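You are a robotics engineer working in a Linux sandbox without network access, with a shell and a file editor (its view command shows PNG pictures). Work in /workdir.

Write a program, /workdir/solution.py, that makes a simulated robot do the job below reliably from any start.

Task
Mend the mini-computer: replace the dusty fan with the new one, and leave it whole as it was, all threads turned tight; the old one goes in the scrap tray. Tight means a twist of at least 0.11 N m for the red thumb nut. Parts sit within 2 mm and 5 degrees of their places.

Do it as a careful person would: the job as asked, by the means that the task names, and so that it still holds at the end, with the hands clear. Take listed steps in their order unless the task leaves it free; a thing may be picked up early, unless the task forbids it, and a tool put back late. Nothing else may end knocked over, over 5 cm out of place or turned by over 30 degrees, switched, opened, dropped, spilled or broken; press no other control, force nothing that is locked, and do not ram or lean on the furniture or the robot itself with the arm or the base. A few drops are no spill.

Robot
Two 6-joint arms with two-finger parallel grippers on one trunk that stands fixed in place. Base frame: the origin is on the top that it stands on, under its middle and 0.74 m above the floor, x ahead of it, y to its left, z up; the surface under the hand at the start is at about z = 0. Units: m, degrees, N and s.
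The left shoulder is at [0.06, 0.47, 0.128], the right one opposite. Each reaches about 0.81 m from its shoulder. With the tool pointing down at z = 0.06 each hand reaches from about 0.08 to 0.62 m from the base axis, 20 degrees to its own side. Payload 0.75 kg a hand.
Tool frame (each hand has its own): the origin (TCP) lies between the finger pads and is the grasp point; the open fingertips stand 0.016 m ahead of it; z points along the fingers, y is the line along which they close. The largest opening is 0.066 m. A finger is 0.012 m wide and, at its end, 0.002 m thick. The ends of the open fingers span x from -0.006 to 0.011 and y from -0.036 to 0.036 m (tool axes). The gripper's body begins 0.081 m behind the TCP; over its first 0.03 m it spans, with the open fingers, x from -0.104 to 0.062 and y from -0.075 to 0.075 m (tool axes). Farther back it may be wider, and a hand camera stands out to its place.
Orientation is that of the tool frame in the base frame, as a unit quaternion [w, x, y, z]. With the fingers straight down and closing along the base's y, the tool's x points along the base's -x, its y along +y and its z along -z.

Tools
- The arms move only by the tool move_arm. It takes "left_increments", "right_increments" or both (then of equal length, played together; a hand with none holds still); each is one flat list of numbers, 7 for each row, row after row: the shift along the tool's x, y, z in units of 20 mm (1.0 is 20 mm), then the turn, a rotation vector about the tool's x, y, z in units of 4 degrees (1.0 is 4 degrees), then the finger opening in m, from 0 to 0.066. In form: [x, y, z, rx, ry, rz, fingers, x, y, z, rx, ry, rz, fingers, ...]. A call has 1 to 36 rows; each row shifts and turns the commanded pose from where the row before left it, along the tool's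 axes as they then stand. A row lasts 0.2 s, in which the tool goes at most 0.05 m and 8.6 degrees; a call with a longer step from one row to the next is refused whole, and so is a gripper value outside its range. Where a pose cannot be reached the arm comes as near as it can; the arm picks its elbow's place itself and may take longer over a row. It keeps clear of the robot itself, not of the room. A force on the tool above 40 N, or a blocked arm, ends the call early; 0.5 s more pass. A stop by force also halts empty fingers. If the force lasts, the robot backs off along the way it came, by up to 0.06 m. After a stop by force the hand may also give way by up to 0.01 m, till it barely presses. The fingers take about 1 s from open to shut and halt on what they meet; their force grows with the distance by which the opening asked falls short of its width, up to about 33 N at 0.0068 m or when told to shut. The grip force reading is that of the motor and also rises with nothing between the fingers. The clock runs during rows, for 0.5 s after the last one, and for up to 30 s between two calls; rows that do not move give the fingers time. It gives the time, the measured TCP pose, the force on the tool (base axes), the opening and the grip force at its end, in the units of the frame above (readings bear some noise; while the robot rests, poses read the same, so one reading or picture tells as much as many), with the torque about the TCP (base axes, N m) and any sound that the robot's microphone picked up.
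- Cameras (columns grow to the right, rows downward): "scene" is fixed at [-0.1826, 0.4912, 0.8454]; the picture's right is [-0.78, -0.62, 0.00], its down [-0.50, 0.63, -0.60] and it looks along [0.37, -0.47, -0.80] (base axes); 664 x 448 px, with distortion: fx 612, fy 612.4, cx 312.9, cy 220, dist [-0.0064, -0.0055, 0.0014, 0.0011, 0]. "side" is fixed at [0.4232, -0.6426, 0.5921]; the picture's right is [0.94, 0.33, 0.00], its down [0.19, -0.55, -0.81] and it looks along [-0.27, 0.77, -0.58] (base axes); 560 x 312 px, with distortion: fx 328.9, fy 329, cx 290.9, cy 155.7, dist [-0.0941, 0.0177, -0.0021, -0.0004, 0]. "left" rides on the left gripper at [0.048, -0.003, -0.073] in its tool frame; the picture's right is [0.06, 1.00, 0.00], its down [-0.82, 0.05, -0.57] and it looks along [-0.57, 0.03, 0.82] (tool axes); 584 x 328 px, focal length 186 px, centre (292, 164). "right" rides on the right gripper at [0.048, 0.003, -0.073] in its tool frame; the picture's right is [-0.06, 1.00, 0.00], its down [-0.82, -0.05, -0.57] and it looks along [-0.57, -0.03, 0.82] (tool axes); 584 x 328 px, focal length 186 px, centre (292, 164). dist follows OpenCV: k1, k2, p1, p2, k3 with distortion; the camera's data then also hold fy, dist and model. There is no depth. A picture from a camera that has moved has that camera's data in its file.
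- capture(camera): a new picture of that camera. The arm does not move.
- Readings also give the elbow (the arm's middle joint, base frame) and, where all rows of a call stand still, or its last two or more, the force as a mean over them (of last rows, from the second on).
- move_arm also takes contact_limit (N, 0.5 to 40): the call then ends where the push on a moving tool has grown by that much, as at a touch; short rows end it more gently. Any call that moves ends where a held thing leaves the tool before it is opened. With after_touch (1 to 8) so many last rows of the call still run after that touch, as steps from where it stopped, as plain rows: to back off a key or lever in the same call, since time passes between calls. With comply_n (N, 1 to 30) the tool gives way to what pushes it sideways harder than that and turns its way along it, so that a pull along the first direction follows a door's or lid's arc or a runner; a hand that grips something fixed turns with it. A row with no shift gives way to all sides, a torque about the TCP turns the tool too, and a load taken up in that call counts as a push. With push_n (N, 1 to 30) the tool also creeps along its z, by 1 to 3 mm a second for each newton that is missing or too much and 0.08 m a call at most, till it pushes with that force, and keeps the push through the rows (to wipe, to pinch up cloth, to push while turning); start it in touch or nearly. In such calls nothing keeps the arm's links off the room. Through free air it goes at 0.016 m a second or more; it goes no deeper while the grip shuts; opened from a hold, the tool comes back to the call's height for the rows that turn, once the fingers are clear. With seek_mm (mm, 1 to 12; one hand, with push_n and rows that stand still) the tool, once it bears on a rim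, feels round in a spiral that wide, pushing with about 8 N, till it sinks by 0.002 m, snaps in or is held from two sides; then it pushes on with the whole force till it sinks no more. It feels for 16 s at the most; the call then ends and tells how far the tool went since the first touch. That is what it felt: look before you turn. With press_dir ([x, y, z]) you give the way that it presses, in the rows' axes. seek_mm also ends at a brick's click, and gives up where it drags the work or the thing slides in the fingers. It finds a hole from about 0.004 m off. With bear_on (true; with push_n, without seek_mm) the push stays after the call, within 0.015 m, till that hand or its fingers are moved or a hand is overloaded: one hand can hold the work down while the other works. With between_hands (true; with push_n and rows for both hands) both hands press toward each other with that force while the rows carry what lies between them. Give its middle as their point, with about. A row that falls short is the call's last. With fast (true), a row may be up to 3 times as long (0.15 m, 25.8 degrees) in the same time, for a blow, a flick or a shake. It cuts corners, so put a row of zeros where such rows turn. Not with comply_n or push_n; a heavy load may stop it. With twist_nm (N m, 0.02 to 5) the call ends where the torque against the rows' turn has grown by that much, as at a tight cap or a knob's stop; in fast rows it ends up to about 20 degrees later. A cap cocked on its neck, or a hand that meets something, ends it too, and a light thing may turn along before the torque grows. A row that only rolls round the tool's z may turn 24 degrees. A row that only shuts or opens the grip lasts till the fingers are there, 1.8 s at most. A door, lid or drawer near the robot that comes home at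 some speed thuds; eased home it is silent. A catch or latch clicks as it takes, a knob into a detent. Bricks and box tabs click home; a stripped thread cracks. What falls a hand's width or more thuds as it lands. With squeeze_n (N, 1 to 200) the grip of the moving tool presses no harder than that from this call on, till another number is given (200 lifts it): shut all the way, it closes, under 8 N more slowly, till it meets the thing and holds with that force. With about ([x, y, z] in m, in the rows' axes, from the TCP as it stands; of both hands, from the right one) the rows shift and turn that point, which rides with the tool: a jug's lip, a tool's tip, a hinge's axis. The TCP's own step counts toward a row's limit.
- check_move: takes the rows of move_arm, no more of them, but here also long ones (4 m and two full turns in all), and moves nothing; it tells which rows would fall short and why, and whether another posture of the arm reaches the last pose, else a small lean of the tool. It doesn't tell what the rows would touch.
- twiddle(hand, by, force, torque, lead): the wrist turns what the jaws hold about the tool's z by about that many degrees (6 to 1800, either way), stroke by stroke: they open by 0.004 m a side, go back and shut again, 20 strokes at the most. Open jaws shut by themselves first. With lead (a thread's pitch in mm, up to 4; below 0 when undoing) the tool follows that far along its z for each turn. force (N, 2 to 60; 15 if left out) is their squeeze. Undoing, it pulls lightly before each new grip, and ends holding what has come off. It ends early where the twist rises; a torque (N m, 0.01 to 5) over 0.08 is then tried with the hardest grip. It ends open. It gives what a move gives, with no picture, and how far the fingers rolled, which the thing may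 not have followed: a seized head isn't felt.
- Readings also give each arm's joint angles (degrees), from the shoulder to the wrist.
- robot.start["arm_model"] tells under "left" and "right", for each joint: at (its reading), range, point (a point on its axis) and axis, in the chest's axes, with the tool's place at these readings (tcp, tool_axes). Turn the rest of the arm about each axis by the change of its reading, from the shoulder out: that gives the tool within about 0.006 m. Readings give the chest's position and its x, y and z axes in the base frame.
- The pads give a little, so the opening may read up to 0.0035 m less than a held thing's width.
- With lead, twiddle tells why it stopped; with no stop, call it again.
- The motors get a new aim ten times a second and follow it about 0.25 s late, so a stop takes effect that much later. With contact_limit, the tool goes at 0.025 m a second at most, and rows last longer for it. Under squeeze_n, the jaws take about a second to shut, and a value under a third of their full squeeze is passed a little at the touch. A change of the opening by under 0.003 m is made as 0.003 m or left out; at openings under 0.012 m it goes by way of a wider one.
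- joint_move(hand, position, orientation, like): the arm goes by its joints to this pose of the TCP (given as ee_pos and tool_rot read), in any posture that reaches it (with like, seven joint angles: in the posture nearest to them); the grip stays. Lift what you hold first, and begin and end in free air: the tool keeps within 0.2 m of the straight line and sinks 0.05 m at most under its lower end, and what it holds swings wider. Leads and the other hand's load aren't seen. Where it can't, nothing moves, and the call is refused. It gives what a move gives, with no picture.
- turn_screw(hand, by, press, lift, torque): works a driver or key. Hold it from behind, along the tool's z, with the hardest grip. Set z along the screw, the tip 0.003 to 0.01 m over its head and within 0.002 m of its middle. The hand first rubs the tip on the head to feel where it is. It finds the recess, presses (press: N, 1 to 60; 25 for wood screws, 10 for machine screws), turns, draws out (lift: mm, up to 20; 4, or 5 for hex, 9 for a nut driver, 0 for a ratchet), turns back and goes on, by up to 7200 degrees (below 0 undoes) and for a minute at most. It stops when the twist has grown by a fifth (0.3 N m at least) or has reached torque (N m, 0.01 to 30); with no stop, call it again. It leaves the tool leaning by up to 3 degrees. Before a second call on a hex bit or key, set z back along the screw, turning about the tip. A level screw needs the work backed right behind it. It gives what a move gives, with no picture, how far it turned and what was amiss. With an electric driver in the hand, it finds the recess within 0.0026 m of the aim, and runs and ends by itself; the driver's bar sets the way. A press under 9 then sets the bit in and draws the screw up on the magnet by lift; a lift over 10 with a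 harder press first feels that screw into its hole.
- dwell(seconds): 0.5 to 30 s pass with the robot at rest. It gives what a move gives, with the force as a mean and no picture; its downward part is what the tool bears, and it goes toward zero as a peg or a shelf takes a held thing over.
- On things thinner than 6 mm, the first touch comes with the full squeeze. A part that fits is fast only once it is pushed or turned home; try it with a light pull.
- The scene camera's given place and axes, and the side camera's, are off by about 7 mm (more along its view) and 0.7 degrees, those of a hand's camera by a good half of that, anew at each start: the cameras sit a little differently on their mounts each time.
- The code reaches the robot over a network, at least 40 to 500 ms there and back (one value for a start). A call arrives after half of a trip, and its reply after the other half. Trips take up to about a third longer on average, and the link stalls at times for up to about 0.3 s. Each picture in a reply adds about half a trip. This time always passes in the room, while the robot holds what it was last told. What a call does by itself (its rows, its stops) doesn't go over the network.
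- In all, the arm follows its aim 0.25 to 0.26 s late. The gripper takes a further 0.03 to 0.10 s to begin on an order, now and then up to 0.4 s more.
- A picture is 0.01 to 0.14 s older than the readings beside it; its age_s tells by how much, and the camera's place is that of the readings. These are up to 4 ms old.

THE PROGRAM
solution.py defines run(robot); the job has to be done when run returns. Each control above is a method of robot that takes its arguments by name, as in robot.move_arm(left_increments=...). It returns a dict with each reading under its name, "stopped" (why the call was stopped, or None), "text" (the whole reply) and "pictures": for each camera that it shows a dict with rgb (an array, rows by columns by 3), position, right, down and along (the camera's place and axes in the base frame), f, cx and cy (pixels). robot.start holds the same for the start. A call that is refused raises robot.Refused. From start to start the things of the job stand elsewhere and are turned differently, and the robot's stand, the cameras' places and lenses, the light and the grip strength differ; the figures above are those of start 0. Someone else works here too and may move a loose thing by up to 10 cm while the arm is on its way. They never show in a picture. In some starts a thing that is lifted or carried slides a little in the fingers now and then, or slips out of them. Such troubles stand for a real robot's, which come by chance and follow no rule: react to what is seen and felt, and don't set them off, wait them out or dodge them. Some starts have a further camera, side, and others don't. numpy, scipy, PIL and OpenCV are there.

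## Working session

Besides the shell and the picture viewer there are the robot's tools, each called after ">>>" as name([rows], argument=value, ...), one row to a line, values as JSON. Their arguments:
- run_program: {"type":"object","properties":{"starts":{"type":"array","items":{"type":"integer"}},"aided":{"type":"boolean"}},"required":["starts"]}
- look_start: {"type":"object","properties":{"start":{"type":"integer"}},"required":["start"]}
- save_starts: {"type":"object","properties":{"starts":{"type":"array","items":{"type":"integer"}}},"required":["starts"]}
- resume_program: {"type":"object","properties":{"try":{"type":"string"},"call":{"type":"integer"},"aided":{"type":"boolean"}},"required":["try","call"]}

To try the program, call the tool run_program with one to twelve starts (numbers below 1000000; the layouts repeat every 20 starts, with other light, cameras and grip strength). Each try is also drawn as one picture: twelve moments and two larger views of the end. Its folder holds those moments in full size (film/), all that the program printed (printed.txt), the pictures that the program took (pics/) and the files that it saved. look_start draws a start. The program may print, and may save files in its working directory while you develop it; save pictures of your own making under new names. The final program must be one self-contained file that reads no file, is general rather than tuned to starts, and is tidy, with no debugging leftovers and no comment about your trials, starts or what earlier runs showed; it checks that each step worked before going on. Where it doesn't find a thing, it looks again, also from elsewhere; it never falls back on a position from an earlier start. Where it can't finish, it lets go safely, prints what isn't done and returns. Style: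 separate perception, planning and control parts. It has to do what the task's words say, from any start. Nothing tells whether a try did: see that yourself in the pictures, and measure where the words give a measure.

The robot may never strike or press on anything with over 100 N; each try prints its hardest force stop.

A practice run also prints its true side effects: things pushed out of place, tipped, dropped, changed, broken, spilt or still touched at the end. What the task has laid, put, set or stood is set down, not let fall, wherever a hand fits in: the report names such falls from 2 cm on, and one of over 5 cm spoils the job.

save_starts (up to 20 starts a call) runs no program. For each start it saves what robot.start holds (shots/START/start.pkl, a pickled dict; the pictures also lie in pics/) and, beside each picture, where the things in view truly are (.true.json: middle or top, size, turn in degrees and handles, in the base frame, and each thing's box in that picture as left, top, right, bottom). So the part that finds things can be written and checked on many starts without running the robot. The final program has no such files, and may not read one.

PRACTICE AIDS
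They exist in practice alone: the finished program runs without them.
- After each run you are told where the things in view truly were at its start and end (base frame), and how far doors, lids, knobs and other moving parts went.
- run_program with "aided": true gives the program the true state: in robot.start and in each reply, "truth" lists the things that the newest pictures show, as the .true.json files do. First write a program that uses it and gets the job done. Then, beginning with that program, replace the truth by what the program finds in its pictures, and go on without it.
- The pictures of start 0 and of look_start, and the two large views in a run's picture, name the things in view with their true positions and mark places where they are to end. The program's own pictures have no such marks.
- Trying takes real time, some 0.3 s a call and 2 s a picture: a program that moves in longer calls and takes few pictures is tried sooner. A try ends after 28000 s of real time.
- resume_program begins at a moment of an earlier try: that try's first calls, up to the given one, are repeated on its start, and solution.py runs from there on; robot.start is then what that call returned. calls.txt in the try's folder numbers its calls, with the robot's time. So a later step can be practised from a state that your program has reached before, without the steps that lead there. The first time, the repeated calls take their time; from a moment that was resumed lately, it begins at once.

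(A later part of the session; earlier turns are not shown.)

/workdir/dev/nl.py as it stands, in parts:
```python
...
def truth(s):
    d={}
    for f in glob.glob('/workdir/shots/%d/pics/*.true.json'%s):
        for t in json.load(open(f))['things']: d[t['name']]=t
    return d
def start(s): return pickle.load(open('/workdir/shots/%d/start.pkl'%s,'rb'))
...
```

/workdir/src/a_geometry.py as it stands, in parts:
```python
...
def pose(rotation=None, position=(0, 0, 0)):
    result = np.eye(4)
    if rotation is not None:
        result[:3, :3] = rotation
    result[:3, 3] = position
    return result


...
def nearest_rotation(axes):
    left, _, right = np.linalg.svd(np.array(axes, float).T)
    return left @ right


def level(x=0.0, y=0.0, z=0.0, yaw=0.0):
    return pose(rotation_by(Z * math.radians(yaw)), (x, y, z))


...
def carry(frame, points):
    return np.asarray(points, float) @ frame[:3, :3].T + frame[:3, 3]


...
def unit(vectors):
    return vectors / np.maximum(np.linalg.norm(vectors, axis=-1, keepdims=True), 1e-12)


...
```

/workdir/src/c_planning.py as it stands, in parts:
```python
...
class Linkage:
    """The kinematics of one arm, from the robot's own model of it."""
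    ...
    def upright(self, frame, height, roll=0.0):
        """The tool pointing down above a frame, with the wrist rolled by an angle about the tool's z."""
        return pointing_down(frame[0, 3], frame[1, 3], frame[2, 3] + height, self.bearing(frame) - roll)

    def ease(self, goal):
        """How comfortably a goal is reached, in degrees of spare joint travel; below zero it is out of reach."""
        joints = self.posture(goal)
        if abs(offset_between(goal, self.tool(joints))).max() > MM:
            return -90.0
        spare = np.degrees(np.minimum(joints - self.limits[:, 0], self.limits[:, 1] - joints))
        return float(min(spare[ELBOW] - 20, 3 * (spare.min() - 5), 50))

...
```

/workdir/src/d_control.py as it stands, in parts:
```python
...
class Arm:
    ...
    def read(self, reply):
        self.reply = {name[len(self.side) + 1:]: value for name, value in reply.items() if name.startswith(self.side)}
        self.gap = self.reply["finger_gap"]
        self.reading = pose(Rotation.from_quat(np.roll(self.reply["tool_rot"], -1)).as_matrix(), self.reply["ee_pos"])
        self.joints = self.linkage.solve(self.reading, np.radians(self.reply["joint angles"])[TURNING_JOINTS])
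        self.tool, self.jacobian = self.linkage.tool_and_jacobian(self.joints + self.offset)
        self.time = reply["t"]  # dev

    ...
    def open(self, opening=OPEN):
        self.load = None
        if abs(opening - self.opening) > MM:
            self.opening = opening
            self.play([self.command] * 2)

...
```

View /workdir/pics/z.png

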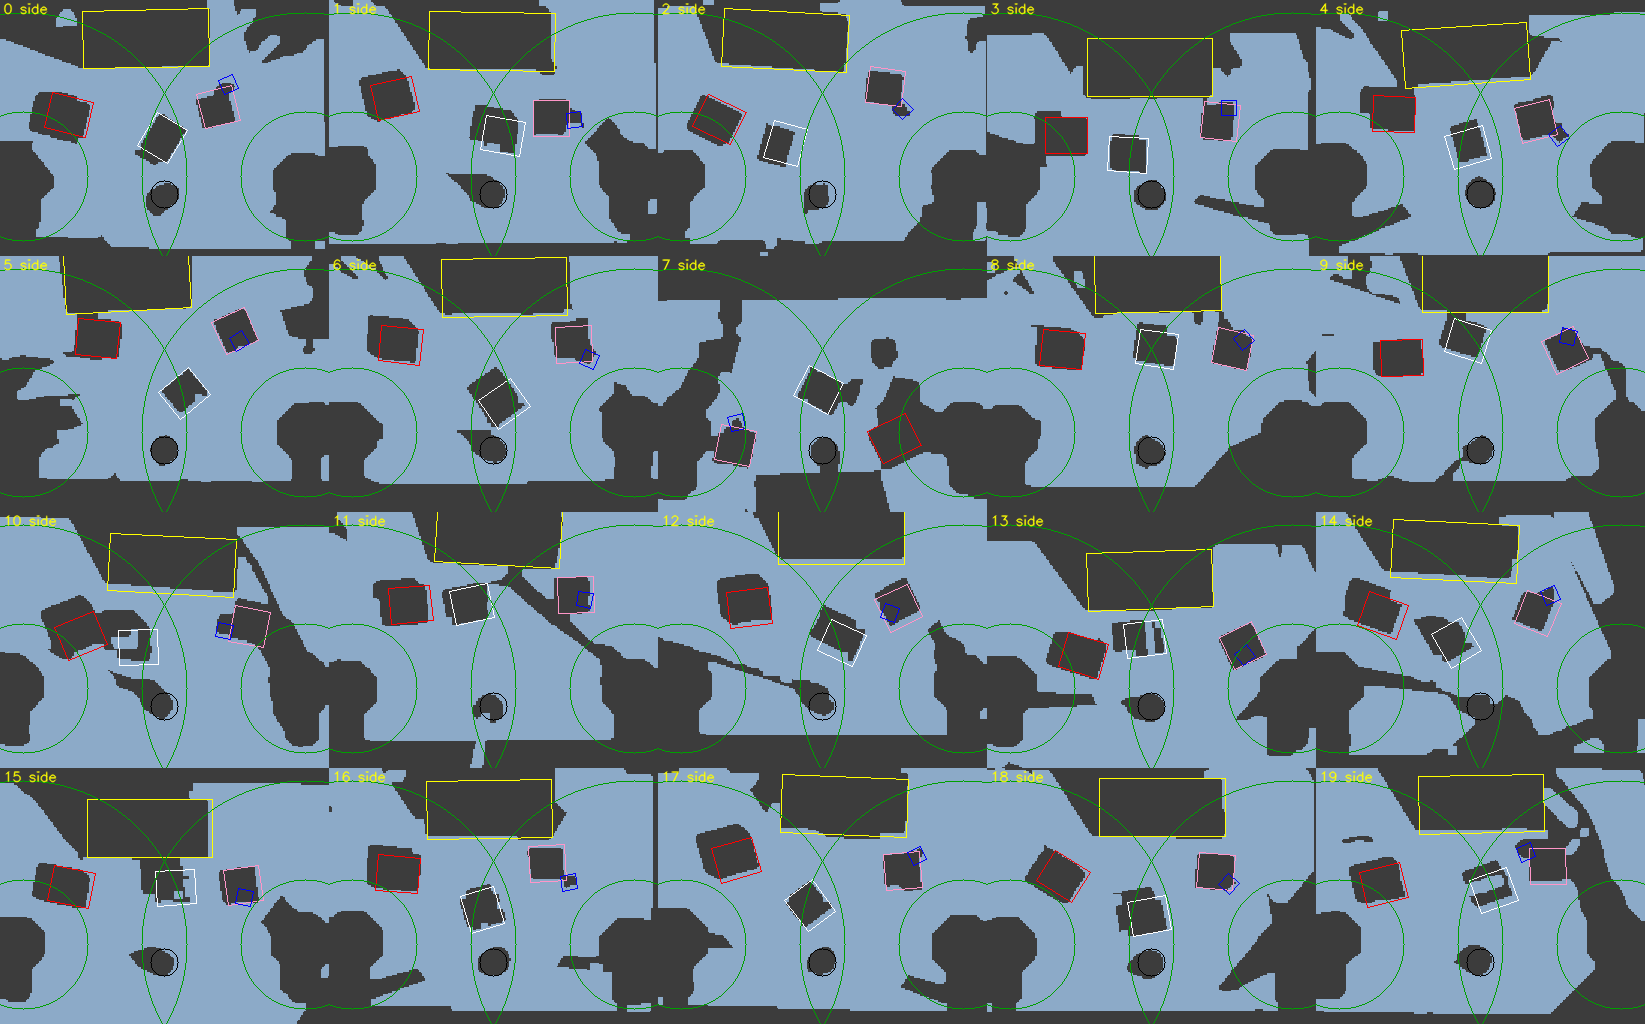

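```bash
cd /workdir && cat > dev/t28.py <<'E'
exec(open('/workdir/dev/nl.py').read())
print([s for s in range(40) if 'side' not in start(s)['pictures']])
st=start(3); chest=pose(nearest_rotation(st["chest axes"]), st["chest position"]); L=Linkage(st['arm_model']['right'],chest)
print(np.degrees(L.limits).T, L.pivots[0])
for h in (.02,.07,.10,.13,.15,.18,.22):
    print(h,[int(L.ease(L.upright(level(*(L.pivots[0]+r*unit(np.array([.3,1,0])))[:2]),h))) for r in (.17,.2,.25,.45,.5,.52,.54,.55,.56,.57,.58,.59,.6)])
for s in range(20):
    st=start(s); T=truth(s); chest=pose(nearest_rotation(st["chest axes"]), st["chest position"]); Ls=[Linkage(st['arm_model'][k],chest) for k in ('left','right')]
    c=T['mini-computer']; F=level(*c['centre'][:2],0,c['yaw'])
    print(s,c['centre'][:2],c['yaw'],Ls[0].pivots[0][:2],'r nut',[round(np.linalg.norm((carry(F,[.04,0,0])-L.pivots[0])[:2]),3) for L in Ls],'r fan',[round(np.linalg.norm((carry(F,[-.016,0,0])-L.pivots[0])[:2]),3) for L in Ls])
E
python3 dev/t28.py; sed -n '150,178p' runs/017_start3/out.txt | cut -c1-200 | tail -22
```

```text
[]
[[-175. -104.    2. -175. -105. -175.]
 [ 175.   70.  178.  175.  126.  175.]] [ 0.06 -0.47  0.08]
0.02 [3, 9, 18, 50, 50, 47, 39, 35, 30, 24, 17, 8, -90]
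0.07 [9, 14, 23, 50, 50, 43, 34, 29, 24, 17, 8, -90, -90]
0.1 [13, 18, 26, 50, 47, 39, 30, 25, 18, 10, -4, -90, -90]
0.13 [18, 22, 30, 50, 43, 35, 25, 18, 10, -3, -90, -90, -90]
0.15 [21, 25, 33, 50, 40, 31, 20, 12, 1, -90, -90, -90, -90]
0.18 [26, 30, 38, 50, 34, 24, 10, -4, -90, -90, -90, -90, -90]
0.22 [34, 38, 45, 44, 23, 9, -90, -90, -90, -90, -90, -90, -90]
0 [0.189, 0.007] -31.0 [0.06 0.47] r nut [np.float64(0.51), np.float64(0.485)] r fan [np.float64(0.469), np.float64(0.499)]
1 [0.196, -0.032] -100.0 [0.06 0.47] r nut [np.float64(0.556), np.float64(0.419)] r fan [np.float64(0.506), np.float64(0.475)]
2 [0.171, 0.123] -15.0 [0.06 0.47] r nut [np.float64(0.387), np.float64(0.602)] r fan [np.float64(0.356), np.float64(0.605)]
3 [0.133, 0.079] -93.0 [0.06 0.47] r nut [np.float64(0.437), np.float64(0.514)] r fan [np.float64(0.382), np.float64(0.57)]
4 [0.157, 0.041] -74.0 [0.06 0.47] r nut [np.float64(0.48), np.float64(0.485)] r fan [np.float64(0.424), np.float64(0.535)]
5 [0.19, -0.066] -50.0 [0.06 0.47] r nut [np.float64(0.588), np.float64(0.404)] r fan [np.float64(0.537), np.float64(0.433)]
6 [0.156, -0.037] -55.0 [0.06 0.47] r nut [np.float64(0.553), np.float64(0.417)] r fan [np.float64(0.502), np.float64(0.454)]
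7 [0.203, 0.014] 62.0 [0.06 0.47] r nut [np.float64(0.451), np.float64(0.544)] r fan [np.float64(0.489), np.float64(0.489)]
8 [0.338, -0.018] -98.0 [0.06 0.47] r nut [np.float64(0.594), np.float64(0.494)] r fan [np.float64(0.549), np.float64(0.545)]
9 [0.366, 0.042] -107.0 [0.06 0.47] r nut [np.float64(0.551), np.float64(0.558)] r fan [np.float64(0.517), np.float64(0.612)]
10 [0.197, 0.087] -89.0 [0.06 0.47] r nut [np.float64(0.445), np.float64(0.535)] r fan [np.float64(0.392), np.float64(0.589)]
11 [0.341, 0.072] -78.0 [0.06 0.47] r nut [np.float64(0.524), np.float64(0.58)] r fan [np.float64(0.473), np.float64(0.623)]
12 [0.212, -0.065] -115.0 [0.06 0.47] r nut [np.float64(0.587), np.float64(0.393)] r fan [np.float64(0.544), np.float64(0.448)]
13 [0.226, 0.022] -83.0 [0.06 0.47] r nut [np.float64(0.517), np.float64(0.483)] r fan [np.float64(0.462), np.float64(0.534)]
14 [0.213, 0.081] -150.0 [0.06 0.47] r nut [np.float64(0.426), np.float64(0.544)] r fan [np.float64(0.416), np.float64(0.583)]
15 [0.25, -0.038] -87.0 [0.06 0.47] r nut [np.float64(0.58), np.float64(0.437)] r fan [np.float64(0.527), np.float64(0.486)]
16 [0.176, 0.037] -163.0 [0.06 0.47] r nut [np.float64(0.452), np.float64(0.501)] r fan [np.float64(0.448), np.float64(0.528)]
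17 [0.189, 0.041] -143.0 [0.06 0.47] r nut [np.float64(0.463), np.float64(0.497)] r fan [np.float64(0.443), np.float64(0.54)]
18 [0.155, 0.007] -80.0 [0.06 0.47] r nut [np.float64(0.513), np.float64(0.449)] r fan [np.float64(0.457), np.float64(0.501)]
19 [0.241, -0.045] -71.0 [0.06 0.47] r nut [np.float64(0.586), np.float64(0.433)] r fan [np.float64(0.53), np.float64(0.474)]
189 336 sink [148.11  90.65  43.65] to 38.89 lean 1.10 [-3.3, -20.9, 9.2]
189 336 placed <-15.9 -0.2 23.7 y-179.9 t0.7,-0.8>
193 343 r go 2 [148.49  91.14  71.66] err [ 0.14 -0.44  2.29  0.57  0.05  0.05] cj [-0.1  -0.56 -1.09  0.01  0.48 -0.19]
194 345 r go 1 [148.35  91.58 102.  ] err [1.07 0.35 1.01 0.45 0.65 0.04] cj [-0.07 -0.24 -1.29  0.24  0.45  0.3 ]
195 345 see computer 0.99 112 <146.3 75.3 0.5 y-99.1 t0.4,-0.1> v34
196 345 see new fan 0.82 112 <148.4 90.5 22.9 y81.3 t-0.5,-0.3> v35
196 345 fan sits <-16.2 -0.2 22.9 y-179.6 t0.3,-0.4>
196 345 === put_lid_on
196 345 hand for lid [ 15.99 -90.    28.44 -90.  ] [ 30.26  25.02  34.32 -29.87]
196 345 SETBACK the right arm cannot reach there
196 345 === setback196
198 347 SETBACK the right arm cannot reach there
198 347 === setback198
200 350 r go 1 [147.46  91.07 140.  ] err [-1.65  0.89 -0.19  0.05  0.22  0.08] cj [-0.24  1.37 -4.49  0.48  2.01  0.35]
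200 350 hand for lid [ 15.99 -90.    28.44 -90.  ] [ 30.26  25.02  34.32 -29.87]
200 350 SETBACK the right arm cannot reach there
200 350 === setback200
201 351 hand for lid [ 15.99 -90.    28.44 -90.  ] [ 30.26  25.02  34.32 -29.87]
201 351 SETBACK the right arm cannot reach there
201 351 === setback201
202 352 hand for lid [ 15.99 -90.    28.44 -90.  ] [ 30.26  25.02  34.32 -29.87]
202 352 SETBACK the right arm cannot reach there
```

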